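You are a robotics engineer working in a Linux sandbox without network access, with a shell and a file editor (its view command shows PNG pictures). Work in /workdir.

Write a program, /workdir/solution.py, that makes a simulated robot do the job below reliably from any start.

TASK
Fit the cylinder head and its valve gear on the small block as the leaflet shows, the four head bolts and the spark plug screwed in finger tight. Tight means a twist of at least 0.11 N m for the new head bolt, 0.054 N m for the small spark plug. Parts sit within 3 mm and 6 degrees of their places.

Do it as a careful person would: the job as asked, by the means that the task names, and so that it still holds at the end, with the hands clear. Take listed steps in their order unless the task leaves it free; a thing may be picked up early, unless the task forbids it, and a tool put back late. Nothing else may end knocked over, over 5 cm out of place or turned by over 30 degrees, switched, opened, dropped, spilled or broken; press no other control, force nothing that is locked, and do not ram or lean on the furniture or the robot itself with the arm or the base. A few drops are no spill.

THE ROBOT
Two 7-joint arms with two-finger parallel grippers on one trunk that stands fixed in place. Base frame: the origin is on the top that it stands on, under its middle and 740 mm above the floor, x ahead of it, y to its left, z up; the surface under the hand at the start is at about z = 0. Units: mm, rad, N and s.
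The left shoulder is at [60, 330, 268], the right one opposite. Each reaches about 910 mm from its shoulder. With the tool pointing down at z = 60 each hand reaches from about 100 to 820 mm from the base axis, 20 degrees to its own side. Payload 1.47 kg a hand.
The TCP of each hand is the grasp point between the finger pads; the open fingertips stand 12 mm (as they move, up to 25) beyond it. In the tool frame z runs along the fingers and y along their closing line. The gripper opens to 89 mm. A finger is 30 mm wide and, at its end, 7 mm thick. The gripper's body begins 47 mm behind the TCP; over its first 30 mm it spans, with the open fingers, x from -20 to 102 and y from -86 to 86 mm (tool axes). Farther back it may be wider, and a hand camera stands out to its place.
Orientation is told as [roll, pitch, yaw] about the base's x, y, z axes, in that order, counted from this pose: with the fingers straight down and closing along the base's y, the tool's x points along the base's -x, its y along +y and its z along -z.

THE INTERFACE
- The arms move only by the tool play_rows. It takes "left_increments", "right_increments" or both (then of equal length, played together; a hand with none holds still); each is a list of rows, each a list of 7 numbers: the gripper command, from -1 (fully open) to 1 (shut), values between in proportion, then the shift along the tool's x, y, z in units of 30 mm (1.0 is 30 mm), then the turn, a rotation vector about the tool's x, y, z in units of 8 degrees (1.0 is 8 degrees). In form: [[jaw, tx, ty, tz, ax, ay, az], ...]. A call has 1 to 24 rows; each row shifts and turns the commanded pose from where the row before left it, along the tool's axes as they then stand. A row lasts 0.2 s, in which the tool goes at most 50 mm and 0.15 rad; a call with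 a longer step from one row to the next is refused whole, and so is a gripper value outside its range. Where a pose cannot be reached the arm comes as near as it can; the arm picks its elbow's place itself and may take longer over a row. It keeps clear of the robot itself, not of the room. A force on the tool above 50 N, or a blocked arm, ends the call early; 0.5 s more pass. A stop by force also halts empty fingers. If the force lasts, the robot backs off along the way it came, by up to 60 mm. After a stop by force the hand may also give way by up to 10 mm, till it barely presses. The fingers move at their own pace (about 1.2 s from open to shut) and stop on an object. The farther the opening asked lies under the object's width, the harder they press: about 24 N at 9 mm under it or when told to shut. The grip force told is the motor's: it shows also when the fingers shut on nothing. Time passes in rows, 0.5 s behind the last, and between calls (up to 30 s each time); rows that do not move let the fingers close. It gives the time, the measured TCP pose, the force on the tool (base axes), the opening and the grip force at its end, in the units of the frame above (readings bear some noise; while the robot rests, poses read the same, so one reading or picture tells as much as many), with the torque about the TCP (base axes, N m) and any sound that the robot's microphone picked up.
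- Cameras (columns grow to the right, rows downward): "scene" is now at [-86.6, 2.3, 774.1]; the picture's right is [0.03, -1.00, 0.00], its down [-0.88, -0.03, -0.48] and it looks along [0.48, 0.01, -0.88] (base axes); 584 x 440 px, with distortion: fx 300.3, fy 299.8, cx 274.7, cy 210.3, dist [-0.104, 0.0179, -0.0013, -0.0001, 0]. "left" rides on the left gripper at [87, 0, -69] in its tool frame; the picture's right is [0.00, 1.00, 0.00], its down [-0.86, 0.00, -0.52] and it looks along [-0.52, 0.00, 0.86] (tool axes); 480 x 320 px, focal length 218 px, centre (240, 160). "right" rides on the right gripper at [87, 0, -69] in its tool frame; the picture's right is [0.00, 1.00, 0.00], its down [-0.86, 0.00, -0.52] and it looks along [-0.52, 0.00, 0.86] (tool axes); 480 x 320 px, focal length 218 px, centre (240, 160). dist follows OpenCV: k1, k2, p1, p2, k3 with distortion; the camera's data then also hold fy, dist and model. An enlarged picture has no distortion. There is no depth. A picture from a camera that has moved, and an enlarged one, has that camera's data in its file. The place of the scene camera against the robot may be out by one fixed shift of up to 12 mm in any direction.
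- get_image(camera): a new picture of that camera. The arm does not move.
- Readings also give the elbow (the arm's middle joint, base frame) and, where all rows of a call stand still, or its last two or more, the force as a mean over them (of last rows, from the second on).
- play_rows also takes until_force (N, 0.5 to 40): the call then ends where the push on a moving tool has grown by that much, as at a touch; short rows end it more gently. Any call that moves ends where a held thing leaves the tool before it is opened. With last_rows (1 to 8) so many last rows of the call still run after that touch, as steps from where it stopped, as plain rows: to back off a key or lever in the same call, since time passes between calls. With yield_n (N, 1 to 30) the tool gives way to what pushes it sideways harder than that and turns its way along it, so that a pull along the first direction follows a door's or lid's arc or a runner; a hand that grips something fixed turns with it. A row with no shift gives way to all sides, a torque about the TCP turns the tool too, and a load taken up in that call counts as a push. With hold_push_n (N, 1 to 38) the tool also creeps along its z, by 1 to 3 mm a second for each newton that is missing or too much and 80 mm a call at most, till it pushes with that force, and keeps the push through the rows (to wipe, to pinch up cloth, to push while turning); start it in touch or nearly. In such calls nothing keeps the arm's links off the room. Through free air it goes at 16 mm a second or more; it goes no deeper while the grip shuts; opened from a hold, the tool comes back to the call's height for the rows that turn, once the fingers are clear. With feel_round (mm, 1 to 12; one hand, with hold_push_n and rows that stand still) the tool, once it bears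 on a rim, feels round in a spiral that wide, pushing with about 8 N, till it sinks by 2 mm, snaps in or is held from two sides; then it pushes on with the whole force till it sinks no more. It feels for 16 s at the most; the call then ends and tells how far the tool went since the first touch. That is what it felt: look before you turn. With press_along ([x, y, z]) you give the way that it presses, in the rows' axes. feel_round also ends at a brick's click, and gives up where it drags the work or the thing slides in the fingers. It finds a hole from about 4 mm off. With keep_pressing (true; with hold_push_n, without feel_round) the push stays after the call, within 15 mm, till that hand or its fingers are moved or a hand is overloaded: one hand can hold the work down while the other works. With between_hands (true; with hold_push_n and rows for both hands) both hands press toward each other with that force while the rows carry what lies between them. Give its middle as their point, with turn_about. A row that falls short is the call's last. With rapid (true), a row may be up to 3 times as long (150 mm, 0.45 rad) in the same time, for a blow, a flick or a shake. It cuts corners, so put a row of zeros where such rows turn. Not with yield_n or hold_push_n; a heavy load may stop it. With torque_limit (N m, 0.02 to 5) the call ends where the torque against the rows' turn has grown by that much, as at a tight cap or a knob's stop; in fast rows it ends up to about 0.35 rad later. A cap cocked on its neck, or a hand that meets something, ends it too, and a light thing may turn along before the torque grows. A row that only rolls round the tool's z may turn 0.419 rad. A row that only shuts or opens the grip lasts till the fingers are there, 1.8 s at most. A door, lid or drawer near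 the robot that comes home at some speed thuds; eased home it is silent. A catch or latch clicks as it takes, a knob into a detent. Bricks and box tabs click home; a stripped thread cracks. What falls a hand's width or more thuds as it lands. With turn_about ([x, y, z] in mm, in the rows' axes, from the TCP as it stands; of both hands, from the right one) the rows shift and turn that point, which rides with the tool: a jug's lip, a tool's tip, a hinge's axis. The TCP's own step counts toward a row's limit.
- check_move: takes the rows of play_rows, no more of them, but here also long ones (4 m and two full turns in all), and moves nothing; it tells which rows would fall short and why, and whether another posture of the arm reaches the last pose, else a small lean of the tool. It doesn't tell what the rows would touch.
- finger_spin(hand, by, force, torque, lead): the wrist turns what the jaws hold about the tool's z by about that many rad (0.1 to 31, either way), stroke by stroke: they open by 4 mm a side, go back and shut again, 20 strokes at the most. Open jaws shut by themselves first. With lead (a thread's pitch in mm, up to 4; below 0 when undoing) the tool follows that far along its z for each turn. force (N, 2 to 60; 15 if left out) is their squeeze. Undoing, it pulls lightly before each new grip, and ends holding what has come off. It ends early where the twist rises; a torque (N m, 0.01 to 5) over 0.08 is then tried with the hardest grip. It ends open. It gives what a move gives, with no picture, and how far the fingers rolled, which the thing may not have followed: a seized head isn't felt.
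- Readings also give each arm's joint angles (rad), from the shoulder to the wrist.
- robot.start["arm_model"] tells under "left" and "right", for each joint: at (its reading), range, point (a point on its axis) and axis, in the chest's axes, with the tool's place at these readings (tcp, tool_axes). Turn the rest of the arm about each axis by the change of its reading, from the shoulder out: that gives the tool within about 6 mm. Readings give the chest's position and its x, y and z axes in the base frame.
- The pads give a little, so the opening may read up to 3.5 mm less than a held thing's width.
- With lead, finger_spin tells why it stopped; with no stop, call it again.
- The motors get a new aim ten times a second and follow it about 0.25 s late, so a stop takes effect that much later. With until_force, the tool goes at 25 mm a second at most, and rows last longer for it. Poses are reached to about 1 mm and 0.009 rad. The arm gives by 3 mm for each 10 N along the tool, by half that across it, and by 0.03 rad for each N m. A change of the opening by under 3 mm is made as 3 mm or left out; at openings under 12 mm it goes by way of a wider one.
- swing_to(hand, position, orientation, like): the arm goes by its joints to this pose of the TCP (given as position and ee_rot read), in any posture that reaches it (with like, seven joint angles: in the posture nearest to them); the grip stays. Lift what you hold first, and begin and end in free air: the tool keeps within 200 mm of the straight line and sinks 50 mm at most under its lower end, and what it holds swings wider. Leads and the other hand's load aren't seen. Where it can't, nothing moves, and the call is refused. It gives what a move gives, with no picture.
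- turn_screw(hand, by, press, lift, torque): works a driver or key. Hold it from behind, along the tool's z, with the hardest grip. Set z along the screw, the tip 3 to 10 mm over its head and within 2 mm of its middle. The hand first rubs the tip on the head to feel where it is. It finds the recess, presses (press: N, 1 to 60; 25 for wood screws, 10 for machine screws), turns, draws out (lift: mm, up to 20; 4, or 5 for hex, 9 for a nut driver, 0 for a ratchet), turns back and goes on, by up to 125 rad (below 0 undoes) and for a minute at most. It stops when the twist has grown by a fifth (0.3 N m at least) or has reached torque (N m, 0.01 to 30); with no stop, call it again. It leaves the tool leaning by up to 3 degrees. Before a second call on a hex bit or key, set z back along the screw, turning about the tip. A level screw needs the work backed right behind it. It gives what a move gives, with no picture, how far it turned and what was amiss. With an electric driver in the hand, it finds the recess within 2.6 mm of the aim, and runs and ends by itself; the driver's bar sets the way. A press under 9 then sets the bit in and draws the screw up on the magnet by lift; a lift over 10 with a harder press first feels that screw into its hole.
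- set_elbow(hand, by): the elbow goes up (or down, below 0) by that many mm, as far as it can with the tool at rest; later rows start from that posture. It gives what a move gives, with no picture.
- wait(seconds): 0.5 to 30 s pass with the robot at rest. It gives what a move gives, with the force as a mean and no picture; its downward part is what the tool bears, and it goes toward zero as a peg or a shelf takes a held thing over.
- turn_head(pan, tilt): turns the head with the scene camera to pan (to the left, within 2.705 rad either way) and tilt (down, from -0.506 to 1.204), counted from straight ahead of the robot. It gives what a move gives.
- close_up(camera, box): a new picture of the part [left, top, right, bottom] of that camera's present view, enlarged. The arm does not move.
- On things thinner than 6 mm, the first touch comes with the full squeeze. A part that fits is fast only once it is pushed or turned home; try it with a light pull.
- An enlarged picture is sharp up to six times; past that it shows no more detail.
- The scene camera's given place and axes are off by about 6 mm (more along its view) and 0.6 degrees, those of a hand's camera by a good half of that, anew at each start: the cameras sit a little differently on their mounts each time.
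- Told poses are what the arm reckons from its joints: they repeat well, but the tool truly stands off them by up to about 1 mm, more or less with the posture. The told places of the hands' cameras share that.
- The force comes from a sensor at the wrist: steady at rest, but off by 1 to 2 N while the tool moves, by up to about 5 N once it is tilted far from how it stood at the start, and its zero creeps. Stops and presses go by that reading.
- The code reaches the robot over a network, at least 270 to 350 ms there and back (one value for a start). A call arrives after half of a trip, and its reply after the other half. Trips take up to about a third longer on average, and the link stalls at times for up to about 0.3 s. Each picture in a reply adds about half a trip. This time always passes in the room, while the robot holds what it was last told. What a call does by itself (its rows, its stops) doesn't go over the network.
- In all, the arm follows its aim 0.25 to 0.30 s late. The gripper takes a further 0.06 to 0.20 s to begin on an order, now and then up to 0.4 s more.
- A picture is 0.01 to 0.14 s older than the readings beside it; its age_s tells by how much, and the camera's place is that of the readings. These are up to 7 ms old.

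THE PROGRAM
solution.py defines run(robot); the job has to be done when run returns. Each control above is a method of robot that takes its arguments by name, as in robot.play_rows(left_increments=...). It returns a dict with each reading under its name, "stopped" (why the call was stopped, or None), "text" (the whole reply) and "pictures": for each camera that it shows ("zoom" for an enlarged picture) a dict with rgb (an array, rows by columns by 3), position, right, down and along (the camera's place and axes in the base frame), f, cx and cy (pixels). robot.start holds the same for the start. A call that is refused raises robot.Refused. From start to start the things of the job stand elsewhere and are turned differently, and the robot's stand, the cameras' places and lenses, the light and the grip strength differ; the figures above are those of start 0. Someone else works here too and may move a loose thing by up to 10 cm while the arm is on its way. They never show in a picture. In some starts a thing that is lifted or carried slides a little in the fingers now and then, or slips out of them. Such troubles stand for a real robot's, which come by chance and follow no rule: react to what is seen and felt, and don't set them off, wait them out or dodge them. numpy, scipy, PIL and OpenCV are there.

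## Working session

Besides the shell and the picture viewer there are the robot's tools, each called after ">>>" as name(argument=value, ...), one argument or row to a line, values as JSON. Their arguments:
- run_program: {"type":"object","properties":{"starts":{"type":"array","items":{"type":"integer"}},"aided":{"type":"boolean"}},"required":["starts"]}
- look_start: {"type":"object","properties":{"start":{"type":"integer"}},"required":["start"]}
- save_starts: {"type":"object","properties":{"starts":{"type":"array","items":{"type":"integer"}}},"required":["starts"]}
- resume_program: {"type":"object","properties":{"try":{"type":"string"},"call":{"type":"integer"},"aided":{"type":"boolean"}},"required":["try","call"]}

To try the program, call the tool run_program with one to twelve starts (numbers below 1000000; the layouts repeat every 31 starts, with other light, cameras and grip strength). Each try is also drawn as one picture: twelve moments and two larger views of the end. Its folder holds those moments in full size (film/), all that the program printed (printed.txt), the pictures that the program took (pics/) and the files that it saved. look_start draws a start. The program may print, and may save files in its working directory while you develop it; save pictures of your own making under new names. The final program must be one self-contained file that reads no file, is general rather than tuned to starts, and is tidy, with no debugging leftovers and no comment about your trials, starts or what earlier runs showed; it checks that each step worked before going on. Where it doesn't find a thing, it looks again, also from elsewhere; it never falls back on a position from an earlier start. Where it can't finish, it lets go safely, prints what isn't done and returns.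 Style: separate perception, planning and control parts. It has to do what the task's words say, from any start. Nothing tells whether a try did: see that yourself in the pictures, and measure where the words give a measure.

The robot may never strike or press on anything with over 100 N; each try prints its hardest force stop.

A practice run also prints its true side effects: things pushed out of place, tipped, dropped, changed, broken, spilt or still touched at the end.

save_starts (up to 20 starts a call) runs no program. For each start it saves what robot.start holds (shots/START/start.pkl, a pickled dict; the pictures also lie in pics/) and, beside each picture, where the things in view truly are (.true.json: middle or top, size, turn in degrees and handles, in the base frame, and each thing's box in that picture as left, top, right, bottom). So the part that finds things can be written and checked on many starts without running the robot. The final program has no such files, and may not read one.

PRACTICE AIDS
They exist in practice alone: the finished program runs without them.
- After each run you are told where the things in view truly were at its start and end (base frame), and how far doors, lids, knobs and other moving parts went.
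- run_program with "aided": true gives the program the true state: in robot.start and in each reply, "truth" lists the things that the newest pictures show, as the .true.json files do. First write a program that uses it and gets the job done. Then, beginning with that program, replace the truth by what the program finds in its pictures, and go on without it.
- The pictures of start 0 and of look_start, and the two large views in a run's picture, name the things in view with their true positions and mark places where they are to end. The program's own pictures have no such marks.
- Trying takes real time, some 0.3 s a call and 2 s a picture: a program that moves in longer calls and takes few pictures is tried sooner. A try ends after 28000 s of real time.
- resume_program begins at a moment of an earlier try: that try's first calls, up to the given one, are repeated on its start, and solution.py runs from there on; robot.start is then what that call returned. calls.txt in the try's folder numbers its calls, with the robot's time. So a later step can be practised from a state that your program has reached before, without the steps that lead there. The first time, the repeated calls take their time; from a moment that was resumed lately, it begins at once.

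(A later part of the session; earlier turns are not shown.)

```bash
cd /workdir; cat src/d1_plan.py src/d2_routes.py
```

```text
# ----------------------------------------------------------------------------------------------
# Planning: the leaflet's steps, and how a part is taken and where it is put
# ----------------------------------------------------------------------------------------------

@dataclass
class Thread:
    length: float           # how far the part is screwed in from where it is set down
    torque: float           # N m to screw it in with
    tips: float             # the height on the part of the fingertips that turn it
    pitch: float = 1.25


@dataclass(eq=False)
class Step:
    """One picture of the leaflet."""
    kind: Kind
    base: Kind              # the part that the seats are counted from
    places: list            # of its seats
    z: float
    entry: float            # how far above its seat the part is clear of all that guides it
    rim: float              # how far above its seat the surface lies that fingertips can land on
    push: float             # N to seat it with
    slack: float = 7.0      # how far the hand may stop short, as it does when the part has sunk in the fingers
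    drop: float = 4.5       # how far above its seat it may be let go
    play: float = 3.0       # how far beside its seat it may be left
    thread: Thread = None
    snug: bool = False      # whether it has less room than the camera can tell, so that its way is felt for

    def seat(self, scene, place):
        return scene.fitted_ones(self.base)[0].pose @ Pose((*place, self.z))


STEPS = [
    Step(DOWEL, BLOCK, DOWEL_HOLES, DECK - 12, entry=12, rim=12, push=8),
    Step(GASKET, BLOCK, [(0, 0)], DECK, entry=12, rim=0, push=4, slack=3),
    Step(HEAD, BLOCK, [(0, 0)], DECK + 2, entry=10, rim=0, push=10, slack=3),
    Step(SPRING, HEAD, BORES, 12, entry=19, rim=20.3, push=3),
    Step(TAPPET, HEAD, BORES, 19.9, entry=15, rim=11.6, push=4, slack=4.5, play=2.2, snug=True),
    Step(CAMSHAFT, HEAD, [(-3, 0)], 45, entry=16, rim=0, push=5, slack=4),
    Step(CAP, HEAD, [(-38, 0), (38, 0)], 46, entry=10, rim=0, push=4, slack=3, play=1.8),
    Step(WASHER, HEAD, BOLT_HOLES, 60, entry=2, rim=0, push=3, slack=4, play=1.8),
    Step(BOLT, HEAD, BOLT_HOLES, -2, entry=65, rim=65, push=4, drop=32, thread=Thread(8, 0.2, 79.8)),
    Step(PLUG, HEAD, [PLUG_HOLE], 12.2, entry=8, rim=8, push=4, slack=5.5, thread=Thread(4.2, 0.1, 56.5)),
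]


@dataclass
class Hold:
    """A place at which a kind of part can be taken."""
    point: tuple            # the middle of what lies between the pads
    bite: float             # how far the fingertips go past it; below 0, how far they stop short of it
    width: int
    shift: float            # how far it may lie from the middle of the pads
    yaws: tuple = tuple(range(0, 360, 15))
    cost: float = 0.0
    seats: bool = True      # whether the part can go to its seat in this hold, or only to the bench


HOLDS = {
    DOWEL: [Hold((0, 0, 18.5), 4.5, 10, 11)],
    GASKET: [Hold((0, y, 1), 4, 23, 4, (0, 180)) for y in (-32.6, 32.6)],
    HEAD: [Hold((0, 0, 26.5), 4.5, 30, 10, (0, 180))] + [Hold((x, 0, 40), 7, 18, 4, (90, 270), seats=False) for x in (-38, 38)],
    SPRING: [Hold((0, 0, 19), 2.2, 17, 10), Hold((0, 0, 17), 8, 17, 10)],
    TAPPET: [Hold((0, 0, 12.5), 4, 22, 10), Hold((0, 0, 11), 8, 22, 10)],
    CAMSHAFT: [Hold((-52, 0, 0), -12, 6, 0, (90, 270)), Hold((-52, 0, 0), -14.5, 6, 0, (90, 270), cost=12),
               Hold((41, 0, 0), 7, 19, 3, (0, 180), seats=False)],
    CAP: [Hold((0, 0, 8.5), 5, 56, 9, (0, 180)), Hold((0, 0, 8.5), 5, 18, 9, (90, 270))],
    WASHER: [Hold((0, 0, 1.2), 2.2, 18, 10, (0, 180)),
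             Hold((0, 0, 1.2), 2.2, 18, 10, (*range(45, 136, 15), *range(225, 316, 15)), cost=10)],
    BOLT: [Hold((0, 0, 81), 4, 14, 8, tuple(range(30, 360, 60)))],
    PLUG: [Hold((0, 0, 57), 7, 11, 8)],
}
FALLEN_HOLDS = {
    DOWEL: [Hold((0, 0, 18.5), 4.2, 10, 11, (90, 270))],
    GASKET: [replace(hold, bite=1.8) for hold in HOLDS[GASKET]],
    SPRING: [Hold((0, 0, 18), 7.5, 17, 10, (90, 270))],
    BOLT: [Hold((0, 0, 57), 6, 8, 11, (90, 270))],
    PLUG: [Hold((0, 0, 57), 6.5, 11, 8, (90, 270))],
}
LEANS = (0, -12, 12, -24, 24, -35, 35, -45, 45)
STEEPEST_LEAN = 48


@dataclass(eq=False)
class Transfer:
    """A way to move a part: to its seat, with a turn that its shape leaves free, or else to a spot on the bench."""
    side: str
    part: Part
    hold: Hold
    lean: float
    grasp: Pose = None      # the tool in the part's frame
    opening: int = 0        # while the fingers come down
    turn: Pose = None
    spot: Pose = None

    @property
    def pick(self):
        return self.part.pose @ self.grasp

    def place(self, step, seat, grasp=None):
        """The tool's pose when the part is down, or when the fingertips land before it is."""
        tool = (self.spot or seat @ self.turn) @ (grasp or self.grasp)
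        tips = tool([[x, 0, fingertip(self.hold.width)] for x in (-HALF_FINGER, HALF_FINGER)])
        return tool.shifted(max(0, (0 if self.spot else seat.p[2] + step.rim) - tips[:, 2].min()) * Z)

    def drop(self, step, seat, grasp=None):
        """How far the part falls when it is let go."""
        return (self.place(step, seat, grasp) @ (grasp or self.grasp).inverse()).p[2] - (self.spot or seat).p[2]


def holds_of(part):
    fallen = not part.on_stand if part.kind is GASKET else part.on_side
    return fallen and FALLEN_HOLDS.get(part.kind) or HOLDS[part.kind]


def picks(part, hold, lean):
    """The poses of a tool that leans so much about its closing line at a hold, each with its cost."""
    point, depth = part.pose(hold.point), fingertip(hold.width)
    unrolled = part.pose.R @ rotation(X, -roll_of(part.pose) * (part.kind is CAMSHAFT))
    for closing in (unrolled @ heading(yaw + 90) for yaw in hold.yaws):
        down = unit(closing[2] * closing - Z)
        axes = rotation(closing, lean) @ np.transpose([np.cross(closing, down), closing, down])
        if hold.bite < 0:
            yield 0, Pose(point + (hold.bite - depth) * axes[:, 2], axes)
            continue
        for shift in {share * hold.shift for share in (-1, -0.5, 0, 0.5, 1)}:
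            lost = HALF_FINGER * abs(axes[2, 0]) + shift * axes[2, 0]
            if lost < 1.1 * hold.bite:
                tips = point + (lost - hold.bite) * Z - shift * axes[:, 0]
                yield (shift / 4) ** 2 + 15 * (lost / hold.bite) ** 2, Pose(tips - depth * axes[:, 2], axes)


def seat_turns(kind):
    """The turns that a part may be seated with, each with its cost. A rolled camshaft has to be taken again."""
    if kind is CAMSHAFT:
        return [(100 * (roll != 0) + 2.5 * abs(roll), Pose(R=rotation(X, roll))) for roll in range(-180, 180, 5)]
    return [(0, Pose.level((0, 0, 0), yaw)) for yaw in np.arange(0, 360, kind.period or 15)]


def bench_poses(part):
    """The poses about the origin that a part can be set down in: upright if it needs no rack, and as it lies."""
    poses = [] if part.kind.stand else [Pose()]
    if (part.kind.stand or part.on_side) and not (part.on_stand or part.on_block):
        poses.append(part.pose.shifted(-np.array([*part.middle[:2], part.corners[:, 2].min()])))
    return [pose.turned(Z, yaw, np.zeros(3)) for pose in poses for yaw in range(0, 360, 60)]


def strain(side, tool):
    """How awkward a pose is for an arm; infinite where it is out of reach or the robot is in its own way."""
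    wrist = tool(-200 * Z) - 200 * Z
    radius, twist = apart(wrist, SHOULDER[side]), abs(wrist_twist(side, tool))
    heights = (30, 130, 250, 370, 430)
    spare = min(radius - np.interp(wrist[2], heights, (172, 150, 130, 110, 110)),
                np.interp(wrist[2], heights, (722, 715, 680, 620, 570)) - radius)
    by_other, by_mast = apart(wrist, SHOULDER[OTHER_SIDE[side]]), off_segment(MAST, SHOULDER[side], wrist)
    by_foot = np.hypot(*(tool(HAND_CORNERS) - SHOULDER['left' if tool.p[1] > 0 else 'right']).T[:2]).min()
    if spare < 0 or twist > 170 or tool.tilt > STEEPEST_LEAN or by_other < 175 or by_mast < 105 or by_foot < 66:
        return np.inf
    excesses = ((50 - spare) / 7, twist / 90, (twist - 135) / 4, (270 - by_other) / 8, (135 - by_mast) / 3, (90 - by_foot) / 1.5)
    return sum(max(0, excess) ** 2 for excess in excesses)


def crowding(scene, tool, width, besides):
    """The cost of how near the hand comes to each other thing, the fingers and the rest of it taken apart."""
    points, cost = hand_points(width), 0.0
    tips = points[:, 2] > -22
    for room in scene.clearances(tool(points), besides):
        if room.min() < -4:
            return np.inf
        for gaps, needed, wanted in ((room[tips], 1, 6), (room[~tips], 3, 18)):
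            cost += 30 * max(0, 1 - gaps.min() / wanted) ** 2 + 40 * max(0, needed - gaps.min())
            cost += np.maximum(wanted - gaps, 0).mean()
    return cost


def cheapest(*stages):
    """The least total cost of a chain of choices, and its last choice.

    Each stage gives the (cost, choice) pairs that can follow a choice of the stage before.
    """
    queue, serial = [(0.0, 0, 0, None)], 0
    while queue:
        cost, _, depth, choice = heappop(queue)
        if depth == len(stages):
            return cost, choice
        for extra, option in stages[depth](choice):
            if np.isfinite(extra):
                serial += 1
                heappush(queue, (cost + extra, serial, depth + 1, option))
    return np.inf, None


class Planner:
    """Finds the easiest way to bring one of some parts to a seat, or to where it is easier to take."""

    STOPOVER_COSTS = (80, 350, np.inf)

    def __init__(self, scene, step, seat, parts, sides, shunned, stopovers):
        self.scene, self.step, self.seat, self.parts = scene, step, seat, parts
        self.sides = sides          # the cost of using each arm
        self.shunned = shunned      # arms and poses that did not work
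        self.stopover_cost = self.STOPOVER_COSTS[stopovers]
        self.turns, self.spots, self.end_costs = seat_turns(step.kind), {}, {}

    def best(self):
        return cheapest(self._holds, self._picks, self._openings, self._aims, self._ends, self._room_at_end)

    def _reach(self, side, tool):
        return strain(side, tool) + sum(
            15 + 150 * max(0, 1 - np.linalg.norm(other.turn_to(tool)) / 40)
            for other_side, other in self.shunned if other_side == side and np.linalg.norm(other.p - tool.p) < 45)

    def _open_places(self):
        """A few places on the bench, each with a cost for being tight or far from the middle."""
        places = np.array([(x, y, 0) for x in range(220, 521, 20) for y in range(-340, 341, 20)], float)
        room = self.scene.open_ground(places) - self.step.kind.radius
        costs = np.maximum(0, 80 - room) / 2 + np.maximum(0, abs(places[:, 1]) - 120) / 8
        chosen, avoided = [], [tool.p for _, tool in self.shunned]
        for index in np.argsort(costs):
            if len(chosen) < 4 and room[index] > 10 and all(apart(places[index], place) > 90 for place in avoided):
                chosen.append((costs[index], places[index]))
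                avoided.append(places[index])
        return chosen

    def _onward_cost(self, part, spot):
        there = Part(part.kind, spot)
        planner = Planner(self.scene.supposing(there, part), self.step, self.seat, [there], self.sides, self.shunned, -1)
        return min(planner.best()[0], 600)

    def _holds(self, _):
        for side, part, lean in product(self.sides, self.parts, LEANS):
            for hold in holds_of(part):
                if hold.seats or np.isfinite(self.stopover_cost):
                    cost = self.sides[side] + hold.cost + 14 * (lean != 0) + (lean / 8) ** 2
                    yield cost, Transfer(side, part, hold, lean)

    def _picks(self, way):
        for cost, tool in picks(way.part, way.hold, way.lean):
            cost += self._reach(way.side, tool)
            for spare in (12, 7):
                yield cost + 12 - spare, replace(way, grasp=way.part.pose.inverse() @ tool, opening=way.hold.width + spare)

    def _openings(self, way):
        through_bore = [way.part] if way.part.kind is GASKET else []
        yield crowding(self.scene, way.pick, way.opening, through_bore), way

    def _aims(self, way):
        """To the seat or to the bench. A round part that is cocked in its hole is best stood on the bench first."""
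        cocked = way.part.on_block and way.part.kind in (DOWEL, TAPPET)
        if way.hold.seats:
            yield 250 * cocked, (way, self._on_seat)
        yield self.stopover_cost, (way, self._on_bench)

    def _on_seat(self, way):
        return [(cost, replace(way, turn=turn)) for cost, turn in self.turns]

    def _on_bench(self, way):
        part = way.part
        if part not in self.spots:
            spots = [(cost, pose.shifted(place)) for cost, place in self._open_places() for pose in bench_poses(part)]
            self.spots[part] = [(cost + self._onward_cost(part, spot), spot) for cost, spot in spots]
        return [(cost, replace(way, spot=spot)) for cost, spot in self.spots[part]]

    def _ends(self, aim):
        way, ends_of = aim
        for cost, end in ends_of(way):
            tool, drop = end.place(self.step, self.seat), end.drop(self.step, self.seat)
            if drop <= (2.5 if end.spot else self.step.drop):
                yield cost + self._reach(way.side, tool) + (tool.tilt / 8) ** 2, end

    def _room_at_end(self, way):
        tool = way.place(self.step, self.seat).shifted(2 * Z)
        key = (*tool.p.round(1), *tool.R[:, :2].ravel().round(2), way.hold.width)
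        if key not in self.end_costs:
            self.end_costs[key] = crowding(self.scene, tool, way.hold.width + 6, self.parts)
        yield self.end_costs[key], way


def screw_grasp(scene, step, part, sides):
    """The arm and the tool's pose with which a screw that stands in its hole is best turned."""
    hold = HOLDS[part.kind][0]
    tools = [Pose.tool(part.pose.p + (step.thread.tips + fingertip(hold.width)) * Z, part.pose.yaw + yaw) for yaw in hold.yaws]
    return cheapest(lambda _: ((sides[side] + strain(side, tool), (side, tool)) for side in sides for tool in tools),
                    lambda choice: [(crowding(scene, choice[1], hold.width + 8, [part]), choice)])[1]


# ----------------------------------------------------------------------------------------------
# Planning: routes and viewpoints
# ----------------------------------------------------------------------------------------------

def bulk(width, held):
    """Points all over the hand and what it holds, also where that may sink to, in the tool's frame."""
    points = hand_points(round(width))
    if held is None:
        return points
    load = np.vstack([held.pose(solid.surface(12)) for solid in held.kind.solids])
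    return np.vstack([points, load, load + 10 * Z])


def depth_in_rack(part):
    return max(0.0, part.kind.stand - part.corners[:, 2].min()) if part.on_stand else 0.0


def free_height(scene, tool, points, margin):
    """The lowest height, from the tool's own up, at which these points of it have room."""
    for rise in range(0, 320, 10):
        if scene.clearance(tool(points) + rise * Z) > margin:
            break
    return tool.p[2] + rise


def sweep(side, start, twist, goal):
    """Poses from start to goal in even steps round the shoulder and clear of it, which never wind the wrist up."""
    def polar(tool, turn):
        azimuth = bearing(tool.p - SHOULDER[side])
        lean = rotation(Z, -azimuth) @ Pose.tool(tool.p, tool.yaw).turn_to(tool)
        return np.array([azimuth, turn, apart(tool.p, SHOULDER[side]), tool.p[2], *lean])

    first, last = polar(start, twist), polar(goal, wrist_twist(side, goal))
    change = last - first
    length = np.linalg.norm([np.radians(change[0]) * max(first[2], last[2]), change[2], change[3]])
    count = int(np.ceil(max(1, length / 38, (abs(change[0] + change[1]) + np.linalg.norm(change[4:])) / 8)))
    poses = []
    for azimuth, turn, radius, z, *lean in first + np.linspace(0, 1, count + 1)[:, None] * change:
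        upright = Pose.tool(SHOULDER[side] + max(radius, 165) * heading(azimuth) + z * Z, azimuth + turn + 180)
        poses.append(upright.turned(rotation(Z, azimuth) @ lean, 1))
    return poses


def with_pauses(start, path):
    """The path with a pause at each sharp corner, which the arm would else cut."""
    legs = unit(np.diff([tool.p for tool in [start] + path], axis=0))
    sharp = (legs[:-1] * legs[1:]).sum(1) < 0.6
    return [tool for tool, pause in zip(path, [*sharp, False]) for _ in range(3 if pause else 1)]


def route(scene, side, start, twist, goal, points):
    """Poses that lead from start to goal over all that stands between, and no higher than needed."""
    poses = sweep(side, start, twist, goal)
    floor = min(105, 40 + apart(start.p, goal.p) / 2)
    needed = [free_height(scene, tool.shifted(max(0, floor - tool(points)[:, 2].min()) * Z), points, 14) for tool in poses]
    needed = ndimage.maximum_filter1d(np.where(needed > np.array([tool.p[2] for tool in poses]) + 1, needed, 0), 3)
    heights = np.maximum(needed, [tool.p[2] for tool in poses])
    heights = np.minimum(np.maximum.accumulate(heights), np.maximum.accumulate(heights[::-1])[::-1])
    path = [Pose((*tool.p[:2], z), tool.R) for tool, z in zip(poses, heights)] + [goal]
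    return with_pauses(start, [tool for before, tool in zip([start] + path, path)
                               if np.linalg.norm(tool.p - before.p) + np.linalg.norm(before.turn_to(tool)) > 0.3])


def transfer_routes(scene, way, start, twist, place, entry):
    """The poses that lead from start to a transfer's pick, and those that lead from start by there to its place."""
    above = way.pick.shifted((30 + depth_in_rack(way.part)) * Z)
    there = route(scene, way.side, start, twist, above, bulk(way.opening, None))
    laden = bulk(way.hold.width, Part(way.part.kind, way.grasp.inverse()))
    onward = route(scene, way.side, above, wrist_twist(way.side, above), place.shifted((entry + 4) * Z), laden)
    return there + [way.pick], there + onward + [place]


def viewpoint(target, yaw, height, lean):
    """The upright tool whose camera looks at a target from this height, so many degrees off the vertical."""
    axes = Pose.tool((0, 0, 0), yaw)
    return axes.shifted(target + height * Z + axes(X) * height * np.tan(np.radians(lean)) - axes(HAND_CAMERA.p))


def viewpoints(scene, side, target, yaw, width, height=170, lean=12):
    """Poses in reach and in the clear that show a target, those most like the wish first."""
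    options = []
    for turn, rise, slant in product((0, -30, 30, -70, 70, -110, 110, -150, 150, 180), (0, 35, 70, 120), (0, 10, 20)):
        tool = viewpoint(target, yaw + turn, height + rise, lean + slant * np.sign(28 - lean))
        options.append((abs(turn) / 2 + rise / 8 + slant + strain(side, tool) / 2, tool))
    for cost, tool in sorted(options, key=lambda option: option[0]):
        if np.isfinite(cost) and scene.clearance(tool(hand_points(round(width)))) > 14:
            if not any(part.hides(target[None] + 2 * Z, tool(HAND_CAMERA.p))[0] for part in scene.parts if part.distance(target) > 3):
                yield tool


def park_pose(side):
    azimuth = 65 * SIDE_SIGN[side]
    return Pose.tool(SHOULDER[side] + 330 * heading(azimuth) + 400 * Z, azimuth + 180)


def survey_poses(side, again):
    """A sweep high over the arm's half of the bench; when it has to look again, from other places."""
    xs, ys, yaw = ((170, 310, 450, 560), (600, 330, 60), 180) if again else ((220, 400, 580), (480, 150), 180)
    places = [(x, y * SIDE_SIGN[side], 370) for index, y in enumerate(ys) for x in xs[::(-1) ** index]]
    return [tool for tool in (Pose.tool(place, yaw) for place in places) if np.isfinite(strain(side, tool))]


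def calibration_viewpoints(scene, side):
    """The choices for views of the deck from two heights at each of three turns of the wrist."""
    deck = scene.block.pose(DECK * Z)
    wishes = ((-90, 170, 17), (-90, 270, 30), (0, 170, 30), (0, 270, 12), (90, 270, 30), (90, 170, 17))
    return [viewpoints(scene, side, deck, plain_yaw(side, deck) + twist, FULL_OPENING, height, lean) for twist, height, lean in wishes]
```

```bash
cd /workdir; cat src/e_control.py; cat /tmp/t13a.txt | tail -30
```

```text
# ----------------------------------------------------------------------------------------------
# Control
# ----------------------------------------------------------------------------------------------

class Setback(Exception):
    """A try at something went wrong; another one may succeed. `tool` is a pose that did not work."""

    def __init__(self, what, tool=None):
        super().__init__(what)
        self.tool = tool


class Defeat(Exception):
    """The job cannot be finished."""


class Arm:
    """Moves one arm to poses in the base frame and takes pictures with its camera."""

    ROW_MM, ROW_DEGREES, ROWS_PER_CALL = 30.0, 8.0, 24

    def __init__(self, robot, side, readings):
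        self.robot, self.side, self.readings = robot, side, readings
        self.aim = self.pose
        self.jaw = self._jaw_for(self.width)
        self.camera = Camera()

    # Readings

    def _reading(self, name):
        return self.readings[f'{self.side}_{name}']

    @property
    def pose(self):
        axes = Rotation.from_euler('xyz', self._reading('ee_rot')).as_matrix() @ TOOL_DOWN
        return Pose(self._reading('position'), axes)

    @property
    def width(self):
        return self._reading('grip_width')

    @property
    def twist(self):
        """The wrist's turn from the middle of its range."""
        last_joint = np.degrees(self._reading('joint angles')[6]) * SIDE_SIGN[self.side]
        twist = wrist_twist(self.side, self.pose)
        return twist + 360 * round((last_joint - twist) / 360)

    # Rows

    @staticmethod
    def _jaw_for(width):
        return float(np.clip(1 - 2 * width / FULL_OPENING, -1, 1))

    def _rows(self, goals, step, turn):
        """Rows through the goals, rounded as the robot rounds them, each with the pose it ends at."""
        rows, at = [], self.aim
        for goal in goals:
            start, spin = at, at.turn_to(goal)
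            count = int(np.ceil(max(np.linalg.norm(goal.p - start.p) / step, np.linalg.norm(spin) / turn, 1)))
            for share in np.arange(1, count + 1) / count:
                wanted = Pose(start.p + share * (goal.p - start.p), rotation(spin, share) @ start.R)
                shift = (at.R.T @ (wanted.p - at.p)).round(1)
                angles = (at.R.T @ at.turn_to(wanted)).round(1)
                at = at @ Pose(shift, rotation(angles, 1))
                row = [self.jaw, *(shift / self.ROW_MM), *(angles / self.ROW_DEGREES)]
                rows.append(([float(value) for value in row], at))
        return rows

    def _call(self, control, **arguments):
        try:
            reply = getattr(self.robot, control)(**arguments)
        except self.robot.Refused as refusal:
            raise Setback(f'{control} was refused: {refusal}') from refusal
        self.readings.update(reply)
        return reply

    def _play(self, rows, **options):
        return self._call('play_rows', **{f'{self.side}_increments': rows}, **options)

    def _still(self, count, **options):
        return self._play([[self.jaw] + [0.0] * 6] * count, **options)

    def _anchor(self):
        """Keeps the reckoned aim within the arm's known play of the measured pose."""
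        pose = self.pose
        spin = np.clip(pose.turn_to(self.aim), -0.25, 0.25)
        self.aim = Pose(pose.p + np.clip(self.aim.p - pose.p, -0.5, 0.5), rotation(spin, 1) @ pose.R)

    # Moves

    def can_reach(self, goals):
        goals = goals or [self.aim]
        for thin in range(1, len(goals) + 1):
            rows = [row for row, _ in self._rows(goals[::-thin][::-1], 600, 120)]
            if len(rows) <= self.ROWS_PER_CALL:
                break
        return 'fall short' not in self._call('check_move', **{f'{self.side}_increments': rows})['text']

    def move(self, *goals, step=45.0, turn=8.3, **guard):
        """Goes through the goals. Tells whether it got to the last one."""
        rows = self._rows(goals, step, turn)
        for first in range(0, len(rows), self.ROWS_PER_CALL):
            batch = rows[first:first + self.ROWS_PER_CALL]
            reply = self._play([row for row, _ in batch], **guard)
            if reply['stopped'] or 'out of reach' in reply['text']:
                self.aim = self.pose
                return False
            self.aim = batch[-1][1]
        self._anchor()
        return True

    def settle(self, goal):
        """Goes to a goal nearby in free air and corrects what is left of the error."""
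        for _ in range(3):
            if np.abs(goal.p - self.pose.p).max() < 0.55 and np.abs(self.pose.turn_to(goal)).max() < 0.3:
                break
            self.move(goal)

    def rise(self, by, **options):
        """Goes straight up or, where the robot is in its own way, back along the fingers."""
        return self.move(self.aim.shifted(by * Z), **options) or self.move(self.aim @ Pose(-by * Z), **options)

    def press(self, force, seconds, **options):
        """Creeps straight down until the tool pushes with this force, and more where a lean blurs its feel."""
        if self.aim.tilt > 2:
            options['press_along'] = (-self.aim.R[2]).round(3).tolist()
        self._still(int(np.clip(seconds / 0.2, 2, self.ROWS_PER_CALL)), hold_push_n=force + self.aim.tilt // 12, **options)
        self.aim = self.pose

    def grip(self, width):
        self.jaw = self._jaw_for(width)
        self._still(1)

    def spin(self, radians, thread):
        """Screws what stands between the fingers in or, below 0, out. Tells why it stopped, if it did."""
        reply = self._call('finger_spin', hand=self.side, by=radians, torque=thread.torque,
                           lead=float(np.sign(radians) * thread.pitch))
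        self.aim, self.jaw = self.pose, self._jaw_for(self.width)
        return reply['stopped']

    def swing(self, goal):
        """Goes by the joints to an upright goal, into the plain posture with the elbow up."""
        azimuth = float(np.radians(bearing(goal.p - SHOULDER[self.side])))
        self._call('swing_to', hand=self.side, position=goal.p.tolist(), orientation=[0.0, 0.0, float(np.radians(goal.yaw))],
                   like=[-SIDE_SIGN[self.side] * azimuth, -0.4, 0.0, 1.9, 0.0, 1.6, 0.0])
        self.aim = self.pose

    # Pictures

    def pictures(self, left, top, width, tiles=1):
        """Enlarged views that tile a box of the camera's picture."""
        wide = 3 * int(np.ceil(width / tiles / 3))
        high = wide * 2 // 3
        left, top = int(np.clip(left, 0, 480 - tiles * wide)), int(np.clip(top, 0, 320 - tiles * high))
        views = []
        for row, column in np.ndindex(tiles, tiles):
            x, y = left + column * wide, top + row * high
            reply = self._call('close_up', camera=self.side, box=[x, y, x + wide, y + high])
            views.append(View(reply['pictures']['zoom'], self.camera, Part(fingers(round(self.width)), self.pose)))
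        return views

    def overview(self):
        """All that the camera sees beside the fingers."""
        return self.pictures(102, 6, 276, tiles=2)

    def pictures_of(self, points, margin, tiles=1):
        """Enlarged views that take in these points, and so many mm round them."""
        seen = (self.pose @ HAND_CAMERA @ self.camera.mount).inverse()(points)
        depths = np.maximum(seen[:, 2:], 20)
        pixels = (240, 160) + HAND_FOCAL * seen[:, :2] / depths
        room = HAND_FOCAL * margin / depths
        low, high = np.clip([(pixels - room).min(0), (pixels + room).max(0)], 0, (480, 320))
        width = np.clip(max((high - low) * (1, 1.5)), 80 * tiles, 474)
        return self.pictures(*((low + high) / 2 - (width / 2, width / 3)), width, tiles)


class Hands:
    """Takes one arm at a time about the bench while the other is parked, and handles parts with it."""

    HOVER = 30.0

    def __init__(self, robot, scene):
        readings = dict(robot.start)
        self.arms = {side: Arm(robot, side, readings) for side in SIDE_SIGN}
        self.scene = scene
        self.blocks = {}        # the block's pose as each arm reckons it, once its camera is calibrated
        self.arm = None         # the arm that is out
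        self.held = None        # the part in its hand, in the tool's frame
        self.held_width = 0.0

    @property
    def grasp(self):
        """The tool in the held part's frame."""
        return self.held.pose.inverse()

    # Getting about

    def path(self, goal):
        arm = self.arm
        return route(self.scene, arm.side, arm.aim, arm.twist, goal, bulk(arm.width, self.held))

    def visit(self, tools):
        """Goes to the first of these poses that the arm can get to. Tells whether there was one."""
        paths = (self.path(tool) for tool in islice(tools, 10))
        return any(self.arm.can_reach(path) and self.arm.move(*path) for path in paths)

    def travel(self, goal):
        for _ in range(2):
            arrived = self.arm.move(*self.path(goal))
            self.check_hold()
            if arrived:
                return
            self.arm.rise(50)
        raise Setback(f'the {self.arm.side} arm did not get through', goal)

    def fold(self, arm):
        """Parks an arm by its joints, from high over the bench."""
        arm.move(Pose((min(arm.aim.p[0], 380), arm.aim.p[1], 400), arm.aim.R))
        arm.swing(park_pose(arm.side))

    def park(self):
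        if self.arm:
            goal = park_pose(self.arm.side)
            if self.arm.move(*self.path(goal)):
                with suppress(Setback):
                    self.arm.swing(goal)
            else:
                self.arm.rise(150)
                self.fold(self.arm)
        self.arm = None

    def use(self, side):
        if self.arm is not self.arms[side]:
            self.park()
            self.arm = self.arms[side]
        if side in self.blocks:
            self.scene.see_block_at(self.blocks[side])

    def sides(self):
        """The cost of going on with each arm that is fit for work."""
        return {side: 8 * (self.arms[side] is not self.arm) for side in self.blocks}

    def in_turn(self):
        return sorted(self.arms, key=lambda side: self.arms[side] is not self.arm)

    # Handling

    def hover(self, tool, opening):
        self.arm.grip(opening)
        self.travel(tool.shifted(self.HOVER * Z))

    def reach_down(self, tool):
        """Lowers the open fingers from where they hover, the last bit slowly."""
        arm = self.arm
        arm.settle(tool.shifted(self.HOVER * Z))
        if arm.move(*(tool.shifted(height * Z) for height in (4, 2.7, 1.6, 0.7, 0)), step=5, until_force=6):
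            arm.settle(tool)
        elif arm.pose.p[2] > tool.p[2] + 2:
            arm.rise(self.HOVER, step=12)
            raise Setback('the fingers met something', tool)

    def take(self, way):
        """Closes on a part from where the hand hovers, and lifts it."""
        arm, part = self.arm, way.part
        self.reach_down(way.pick)
        arm.grip(0)
        width = arm.width
        if abs(width - way.hold.width) > 3.5:
            self.let_go(way.opening)
            self.scene.lose(part)
            raise Setback(f'the fingers missed the {part.kind.name}', way.pick)
        planned, point = way.grasp.inverse(), way.hold.point
        actual = arm.pose.inverse() @ part.pose
        self.held, self.held_width = Part(part.kind, planned.shifted((actual(point) - planned(point)) * [1, 0, 1])), width
        self.scene.loose.remove(part)
        lifted = arm.rise(self.HOVER + depth_in_rack(part), step=12)
        self.check_hold()
        if not lifted:
            raise Setback(f'the {part.kind.name} did not come up', way.pick)

    def check_hold(self):
        if self.held and self.arm.width < self.held_width - 3:
            part, self.held = self.held.moved(self.arm.pose), None
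            self.scene.lose(part)
            raise Setback(f'the {part.kind.name} slipped out of the fingers')

    def lower(self, goal, push):
        """Presses down until the tool is at the goal or sinks no more. Gives the mm that it stays above it."""
        arm = self.arm
        for _ in range(5):
            before = arm.pose.p[2] - goal.p[2]
            arm.press(push, 1.2 + max(0, before) / 14)
            self.check_hold()
            left = arm.pose.p[2] - goal.p[2]
            if left < 0.7 or before - left < 0.4:
                break
        return left

    def approach(self, goal, entry):
        """Brings the held part to just above where its guides begin, the last bit straight down."""
        above = goal.shifted((entry + 4) * Z)
        self.travel(above.shifted(14 * Z))
        if self.arm.move(above, step=4, until_force=8):
            self.arm.settle(above)

    def insert(self, goal, entry, push, slack):
        """Presses the held part down through its guides, feeling round if it lands beside. Tells whether it went in."""
        self.approach(goal, entry)
        left = self.lower(goal, push)
        if left > slack and entry > slack:
            self.arm.press(push + 4, 2, feel_round=3)
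            left = self.lower(goal, push)
        return left <= slack

    def ease_in(self, goal, entry, push, slack):
        """Dabs the held part down in a widening spiral, and presses only where it gets past the first edge."""
        arm, highest = self.arm, entry - 1.4
        self.approach(goal, entry)
        for count in range(36):
            aim = goal.shifted(0.65 * np.sqrt(count) * heading(137.5 * count))
            arm.settle(Pose((*aim.p[:2], arm.pose.p[2]), aim.R))
            arm.move(aim.shifted((entry - 8) * Z), step=0.7, until_force=2.5)
            self.check_hold()
            left = arm.pose.p[2] - goal.p[2]
            if left < highest - 1.2 and self.lower(aim, push) <= slack:
                return True
            highest = max(highest, left)
            arm.rise(goal.p[2] + highest + 3 - arm.pose.p[2], step=5)
        return False

    def let_go(self, opening):
        self.arm.grip(opening)
        self.held = None
        self.arm.rise(self.HOVER, step=12)

    def release(self):
        self.let_go(self.held_width + 7)

    def screw_in(self, thread):
        """Turns the screw between the fingers till it stops. Tells whether it is tight and how far the hand sank."""
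        start = self.arm.pose.p[2]
        for _ in range(4):
            stopped = self.arm.spin(31, thread)
            if stopped:
                break
        return 'torque asked for' in (stopped or ''), start - self.arm.pose.p[2]
== 0 20 [336. -20.   0.] 53s
  dowel left cost412 d462 lean0 hold0 open22 pick s0 c401 place s0 c4 t0 None 3.0s
  plug right cost21 d170 lean-12 hold0 open23 pick s0 c0 place s0 c0 t12 None 0.1s
 dowL4 gasL13 heaL36 sprL8 sprR17 tapR11 tapR12 camL17 capL0 capR31 wasR19 wasR10 wasR10 wasR19 bolR2 bolR2 bolR2 bolR2 Tr2 Tr2 Tr2 Tr2 Tr21
== 1 20 [335. -20.   0.] 49s
  spring right cost80 d115 lean-24 hold0 open29 pick s13 c0 place s3 c6 t24 None 0.5s
  tappet right cost39 d444 lean0 hold0 open34 pick s1 c26 place s0 c10 t0 None 4.4s
  camshaft left cost147 d158 lean0 hold2 open31 pick s9 c0 place s3 c0 t0 [220.   140.    16.46] 1.2s
 dowR12 dowR4 gasR13 heaL16 sprL8 tapR11 camL11 capL8 capL12 wasL29 wasL21 wasR33 wasR34 bolR2 bolR2 bolR2 bolR2 Tr2 Tr2 Tr2 Tr2 pluR0 Tr0
== 2 20 [335. 181.  -0.] 48s
  head left cost35 d168 lean-12 hold0 open42 pick s4 c0 place s0 c0 t12 None 0.1s
 dowL4 dowL4 gasL13 sprL8 sprL9 tapL12 tapL14 camL9 capL1 capL34 wasL18 wasL15 wasL25 wasL35 bolL2 bolL2 bolL2 bolL2 Tl2 Tl2 Tl2 Tl2 pluL0 Tl0
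WRONG camshaft [233.74 466.33  16.6 ]
== 3 20 [337.  30.   0.] 87s
  dowel left cost4 d529 lean0 hold0 open22 pick s1 c0 place s0 c4 t0 None 4.0s
  spring right cost8 d432 lean0 hold0 open29 pick s0 c0 place s0 c6 t0 None 12.7s
  spring right cost14 d563 lean0 hold0 open29 pick s0 c0 place s5 c6 t0 None 14.2s
  tappet right cost11 d294 lean0 hold0 open34 pick s0 c0 place s0 c9 t0 None 22.2s
  tappet right cost12 d317 lean0 hold0 open34 pick s0 c0 place s0 c10 t0 None 11.7s
  washer left cost21 d587 lean0 hold0 open30 pick s0 c8 place s0 c13 t0 None 12.5s
  washer left cost25 d690 lean0 hold0 open30 pick s7 c5 place s1 c13 t0 None 9.3s
  plug right cost21 d174 lean-12 hold0 open23 pick s0 c0 place s0 c0 t12 None 1.4s
 dowR12 gasR12 heaR10 camL17 capL1 capL2 wasL12 wasL12 bolL2 bolL3 bolL6 bolR10 Tr10 Tr10 Tr10 Tr10 Tr21
```

```bash
cd /workdir; cat src/f_job.py
```

```text
# ----------------------------------------------------------------------------------------------
# The job: looking
# ----------------------------------------------------------------------------------------------

class Eyes:
    """Takes the hands' cameras to where they are needed, and keeps the scene up to date."""

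    def __init__(self, hands):
        self.hands, self.scene = hands, hands.scene
        self.sweeps = 0
        self.doubted = []       # places where a view from the side did not bear out the one from above

    # The whole bench

    def sweep_bench(self):
        """Views of the whole bench, from other places than the last time."""
        hands, views = self.hands, []
        for side in hands.in_turn():
            hands.use(side)
            own = [view for tool in survey_poses(side, self.sweeps % 2) if hands.visit([tool]) for view in hands.arm.overview()]
            if own and hands.arm.camera.wood is None:
                hands.arm.camera.wood = bench_hue(own)
            views += own
        self.sweeps += 1
        return views

    def calibrate(self, side, sweep):
        hands, block = self.hands, self.scene.block
        hands.use(side)
        deck, camera = block.pose(BLOCK.edges[:, 0]), hands.arm.camera
        views = [view for tools in calibration_viewpoints(self.scene, side) if hands.visit(tools)
                 for view in hands.arm.pictures_of(deck, 12)]
        if len(views) < 5:
            views += [view for view in sweep if view.camera is camera and view.shows(deck.mean(0), 20)]
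        block = calibrate(camera, views, block)
        if block:
            hands.blocks[side] = block.pose

    def get_bearings(self):
        hands, scene, views = self.hands, self.scene, []
        for arm in hands.arms.values():
            hands.fold(arm)
        while scene.block is None and self.sweeps < 2:
            views += self.sweep_bench()
            scene.find_block(views)
        if scene.block is None:
            raise Defeat('the block is not in sight')
        scene.map_heights(views)
        for side in hands.in_turn():
            self.calibrate(side, views)
        if not hands.blocks:
            raise Defeat('neither camera sees the block well')
        hands.use(min(hands.blocks, key=hands.sides().get))
        scene.take_stock(views)

    def survey(self):
        self.scene.take_stock(self.sweep_bench())

    def seek(self, kind, near):
        """Looks round a place for a part that is gone. Tells whether it was found."""
        hands, scene, before = self.hands, self.scene, self.scene.loose_ones(kind)
        for turn in (0, 90):
            yaw = plain_yaw(hands.arm.side, near) + turn
            if hands.visit(viewpoints(scene, hands.arm.side, near * [1, 1, 0], yaw, hands.arm.width, 340, 20)):
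                scene.find_missing(kind, hands.arm.overview())
            found = [part for part in scene.loose_ones(kind) if part not in before]
            if found:
                if found[0].on_stand and apart(found[0].middle, near) > 12:
                    self.survey()
                return True
        return False

    # Single parts

    def look_at(self, part, yaw, lean=12, height=None):
        """Goes above a part and takes a picture of it; none where no viewpoint is in reach."""
        hands, corners = self.hands, part.corners
        top = np.array([*part.middle[:2], corners[:, 2].max()])
        tools = viewpoints(self.scene, hands.arm.side, top, yaw, hands.arm.width, height or 140 + part.kind.radius / 2, lean)
        return hands.arm.pictures_of(corners, 12) if hands.visit(tools) else []

    def sight(self, part, views, reach, trust=1.0, **plays):
        """Moves a part to where the views show it, or with less trust only part of the way. Tells whether they show it."""
        if not views:
            return False
        score, seen = locate(part, views, self.scene.besides(part), reach, 30 if part.period == 60 else 6, **plays)
        if score > convincing(part.kind):
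            part.pose = part.pose.turned(part.pose.turn_to(seen.pose), trust).shifted(trust * (seen.pose.p - part.pose.p))
        return score > convincing(part.kind)

    def study_shaft(self, shaft, views):
        """Measures the camshaft's height, slope and roll from above and from two or three more sides."""
        arm, along = self.hands.arm, bearing(shaft.pose.R[:, 0])
        lobes = arm.pictures_of(shaft.pose([(-18, 0, 0), (24, 0, 0)]), 15)
        for yaw in sorted(along + np.array([-65, 65, 180]), key=lambda yaw: wrap(yaw - plain_yaw(arm.side, shaft.middle))):
            slanted = self.look_at(shaft, yaw, lean=42, height=125)
            views = views + slanted
            lobes += arm.pictures_of(shaft.pose([(-18, 0, 0), (24, 0, 0)]), 15) if slanted else []
        self.sight(shaft, views, 3, height_play=10, tip_play=3)
        shaft.pose = read_roll(shaft, lobes, self.scene.besides(shaft))

    def examine(self, way):
        """Measures a loose part from above. Gives the views."""
        part = way.part
        views = self.look_at(part, way.pick.yaw)
        if not views:
            raise Setback(f'no view of the {part.kind.name}', way.pick)
        if not self.sight(part, views, 8) and not part.on_block:
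            self.scene.lose(part)
            self.seek(part.kind, part.middle)
            raise Setback(f'the {part.kind.name} is not where it was')
        if part.kind is CAMSHAFT:
            self.study_shaft(part, views)
        return views

    def confirm(self, part, from_above):
        """Checks, from where the hand hovers, that a part is still there and as high as it was taken to be."""
        views, others = self.hands.arm.pictures_of(part.corners, 8), self.scene.besides(part)
        if share_in_sight(part, views[0], others) < 0.4 or any(apart(part.middle, place) < 3 for place in self.doubted):
            return
        score, seen = locate(part, views, others, 2.5, 3)
        if score > 0.8 * convincing(part.kind) and apart(seen.middle, part.middle) < 2:
            return
        _, seen = locate(part, from_above + views, others, 2, 3, height_play=10)
        if min(agreement(seen, [view], others)[0] for view in from_above + views) < 0.8 * convincing(part.kind):
            self.doubted.append(part.middle)
            raise Setback(f'the {part.kind.name} has moved')
        part.pose = seen.pose

    def watch_load(self, hold):
        """Sees how the held part lies between the pads by now."""
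        hands, tool = self.hands, self.hands.arm.pose
        part = hands.held.moved(tool)
        part = follow_slide(part, hands.arm.pictures_of(part.corners, 8), part.pose(hold.point), tool.R[:, 1])
        hands.held = part.moved(tool.inverse())

    def look_over(self, part):
        """Measures a part on the block from above, and with it what it lies on. Tells whether the part was seen."""
        arm, scene = self.hands.arm, self.scene
        heads = scene.fitted_ones(HEAD)
        aslant = arm.pictures_of(part.corners, 10) if part.kind in (DOWEL, TAPPET) else []
        wide = self.look_at((heads or [part])[0], arm.pose.yaw, height=190)
        for other in heads + scene.bare_washers():
            if other is not part:
                self.sight(other, wide, 4, trust=0.5 if other.kind is HEAD else 1)
        close = arm.pictures_of(part.corners, 10) if wide and part.kind.radius < 50 else wide
        if not (self.sight(part, close, 4) or self.sight(part, close, 14)):
            return self.sight(part, self.look_at(part, arm.pose.yaw + 70), 6)
        if part.kind is CAMSHAFT:
            self.study_shaft(part, close)
        elif aslant:
            self.notice_height(part, aslant + close)
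        return True

    def notice_height(self, part, views):
        """Lifts a part to where views from two places show it, if it clearly stands higher than it should."""
        others = self.scene.besides(part)
        score, seen = locate(part, views, others, 2, height_play=10)
        if seen.middle[2] > part.middle[2] + 4 and score > agreement(part, views, others)[0] + 0.05:
            part.pose = seen.pose

    def gauge(self, part):
        """Measures how high a part stands, from where the hand hovers and from above."""
        arm = self.hands.arm
        self.sight(part, arm.pictures_of(part.corners, 10) + self.look_at(part, arm.pose.yaw), 2, height_play=10)


# ----------------------------------------------------------------------------------------------
# The job: the leaflet, step by step
# ----------------------------------------------------------------------------------------------

class Job:
    TRIES = 10
    ROLL_PLAY = 3.5

    def __init__(self, robot):
        self.scene = Scene()
        self.hands = Hands(robot, self.scene)
        self.eyes = Eyes(self.hands)
        self.tight = []
        self.corrections = Counter()    # per seat, how often its part had to be taken again

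    def do(self):
        self.eyes.get_bearings()
        for index, step in enumerate(STEPS):
            for _ in range(len(step.places) + 4):
                vacancies = self.vacancies(STEPS[:index + 1])
                if vacancies:
                    self.fill(*vacancies[0])
            if self.vacancies(STEPS[:index + 1]):
                raise Defeat('the parts do not stay on their seats')
            for part in self.scene.fitted_ones(step.kind) if step.thread else ():
                self.tighten(step, part)

    def vacancies(self, steps):
        return [(step, place) for step in steps for place in step.places if not self.filled(step, place)]

    def filled(self, step, place):
        return bool(self.scene.fitted_ones(step.base) and self.scene.fitted_at(step.kind, step.seat(self.scene, place).p))

    def undone(self):
        screws = [part for step in STEPS if step.thread for part in self.scene.fitted_ones(step.kind)]
        return ([f'fit a {step.kind.name}' for step, _ in self.vacancies(STEPS)]
                + [f'tighten a {part.kind.name}' for part in screws if part not in self.tight])

    # Fitting

    def fill(self, step, place):
        """Puts a part on one seat."""
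        hands, shunned, stopovers = self.hands, [], 0
        for _ in range(self.TRIES):
            way = None
            try:
                way, views = self.prepare(step, place, shunned, stopovers)
                hands.hover(way.pick, way.opening)
                self.eyes.confirm(way.part, views)
                hands.take(way)
                if way.spot:
                    self.set_down(way.part, way.spot)
                    stopovers += 1
                else:
                    self.seat(step, place, way)
            except Setback as setback:
                print(f'Trying again: {setback}.')
                shunned += [(hands.arm.side, setback.tool)] if setback.tool and hands.arm else []
                if way and way.part not in self.scene.parts:
                    self.recover(step, place, way)
            if self.filled(step, place):
                return
        raise Defeat(f'the {step.kind.name} could not be fitted')

    def supply(self, kind):
        """The loose parts to choose from; one that lies askew on the block comes first."""
        scene = self.scene
        for attempt in range(4):
            if not scene.loose_ones(kind):
                scene.lost = scene.lost if attempt < 2 else scene.lost[-1:]
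                self.eyes.survey()
        if not scene.loose_ones(kind):
            raise Defeat(f'no {kind.name} is in sight')
        return [part for part in scene.loose_ones(kind) if part.on_block] or scene.loose_ones(kind)

    def prepare(self, step, place, shunned, stopovers):
        """Plans a transfer that rests on a close look at its part, and that the arm says it can go."""
        hands, parts, views, seen_by = self.hands, self.supply(step.kind), [], None
        for _ in range(16):
            _, way = Planner(self.scene, step, step.seat(self.scene, place), parts, hands.sides(), shunned, stopovers).best()
            if way is None:
                break
            hands.use(way.side)
            if seen_by != way.side:
                hands.arm.grip(way.opening)
                parts, views, seen_by = [way.part], self.eyes.examine(way), way.side
                continue
            goal = way.place(step, step.seat(self.scene, place))
            paths = transfer_routes(self.scene, way, hands.arm.aim, hands.arm.twist, goal, step.entry)
            refused = next((path[-1] for path in paths if not hands.arm.can_reach(path)), None)
            if refused is None:
                return way, views
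            shunned.append((way.side, refused))
        hands.park()
        for part in parts:
            if not part.on_block:
                self.scene.lose(part)
        raise Setback(f'no way to take the {step.kind.name}')

    def set_down(self, part, pose):
        """Puts the held part on a new spot of the bench, or back where it was."""
        hands, goal = self.hands, pose @ self.hands.grasp
        if not hands.insert(goal, depth_in_rack(Part(part.kind, pose)) + 4, push=4, slack=8) and pose is not part.pose:
            hands.arm.rise(hands.HOVER, step=12)
            raise Setback(f'something lies under the {part.kind.name}', goal)
        hands.release()
        part.pose = pose
        self.scene.loose.append(part)

    def recover(self, step, place, way):
        """After a setback on the way, puts a part back where it was taken from, or looks for it if it got away."""
        hands, scene = self.hands, self.scene
        with suppress(Setback):
            if hands.held:
                return self.set_down(way.part, way.part.pose)
        if hands.held:
            raise Defeat(f'the {step.kind.name} cannot be put back')
        last_seen, seat = scene.lost[-1].middle, step.seat(scene, place)
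        hands.arm.rise(hands.HOVER, step=12)
        if not self.eyes.seek(step.kind, last_seen) and way.turn and apart(last_seen, seat.p) < 25:
            self.inspect(step, place, Part(step.kind, seat @ way.turn), meant=False)

    def seat(self, step, place, way):
        """Puts the held part on its seat and looks at it."""
        hands, scene, part = self.hands, self.scene, way.part
        seat = step.seat(scene, place)
        washer = scene.fitted_at(WASHER, seat.p) if step.kind is BOLT else None
        aim = seat.shifted((washer.pose.p - seat.p) * [0.5, 0.5, 0]) if washer else seat
        if step.kind in WIDE_KINDS:
            hands.travel(way.place(step, aim, hands.grasp).shifted((step.entry + 18) * Z))
            self.eyes.watch_load(way.hold)
        goal = way.place(step, aim, hands.grasp)
        insert = hands.ease_in if step.snug else hands.insert
        if not insert(goal, step.entry - way.drop(step, aim, hands.grasp), step.push, step.slack):
            hands.arm.move(goal.shifted((step.entry + 8) * Z), step=12)
            raise Setback(f'the {step.kind.name} does not go in', goal)
        part.pose = Pose((*(hands.arm.pose @ hands.held.pose).p[:2], seat.p[2]), (seat @ way.turn).R)
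        hands.release()
        if not self.inspect(step, place, part, meant=abs(roll_of(way.turn)) < 1):
            scene.lose(part)
            if not self.eyes.seek(step.kind, seat.p):
                scene.fitted.append(part)

    def inspect(self, step, place, part, meant):
        """Looks for a part on its seat, and at the washers round it. Tells whether it was seen."""
        scene = self.scene
        scene.fitted.append(part)
        if not self.eyes.look_over(part):
            scene.fitted.remove(part)
            return False
        self.review(step, place, part, meant)
        for washer in scene.bare_washers():
            if min(apart(washer.pose.p, step.seat(scene, hole).p) for hole in BOLT_HOLES) > 2.8:
                scene.loosen(washer)
        return True

    def review(self, step, place, part, meant):
        """Counts a part as loose again unless it lies well on its seat; each correction makes the test milder."""
        off = step.seat(self.scene, place).inverse() @ part.pose
        faults = [apart(off.p, (0, 0)) / step.play, off.p[2] / 3, abs(roll_of(off)) / self.ROLL_PLAY]
        if max(faults) > 1 + 0.35 * self.corrections[step, place]:
            self.corrections[step, place] += meant
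            self.scene.loosen(part)

    # Tightening

    def tighten(self, step, part):
        """Screws a part in until it is tight and down."""
        hands, eyes, thread = self.hands, self.eyes, step.thread
        width = HOLDS[step.kind][0].width
        for _ in range(4):
            try:
                choice = screw_grasp(self.scene, step, part, hands.sides())
                if choice is None:
                    break
                side, tool = choice
                hands.use(side)
                hands.arm.grip(width + 8)
                eyes.sight(part, eyes.look_at(part, tool.yaw), 5)
                _, tool = screw_grasp(self.scene, step, part, {side: 0}) or choice
                hands.hover(tool, width + 8)
                hands.reach_down(tool)
                tight, sunk = hands.screw_in(thread)
                hands.arm.rise(hands.HOVER + 10, step=12)
                home = step.seat(self.scene, (0, 0)).p[2] - thread.length
                part.pose = part.pose.shifted(-np.clip(sunk, 0, max(0, part.pose.p[2] - home)) * Z)
                if tight and part.pose.p[2] > home + 2:
                    eyes.gauge(part)
                if tight and part.pose.p[2] < home + 2.5:
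                    self.tight.append(part)
                    return
            except Setback as setback:
                print(f'Trying again: {setback}.')
        raise Defeat(f'the {step.kind.name} could not be tightened')

    def withdraw(self):
        """Lets go of what is held, low over the bench, and parks the arm."""
        hands = self.hands
        with suppress(Setback):
            if hands.held:
                hands.lower(hands.arm.pose.shifted(-hands.arm.pose.p[2] * Z), push=4)
                hands.release()
        with suppress(Setback):
            hands.park()


def run(robot):
    job = Job(robot)
    try:
        job.do()
    except (Setback, Defeat) as reason:
        print(f'Stopped: {reason}. Not done: {"; ".join(job.undone())}.')
    job.withdraw()
```

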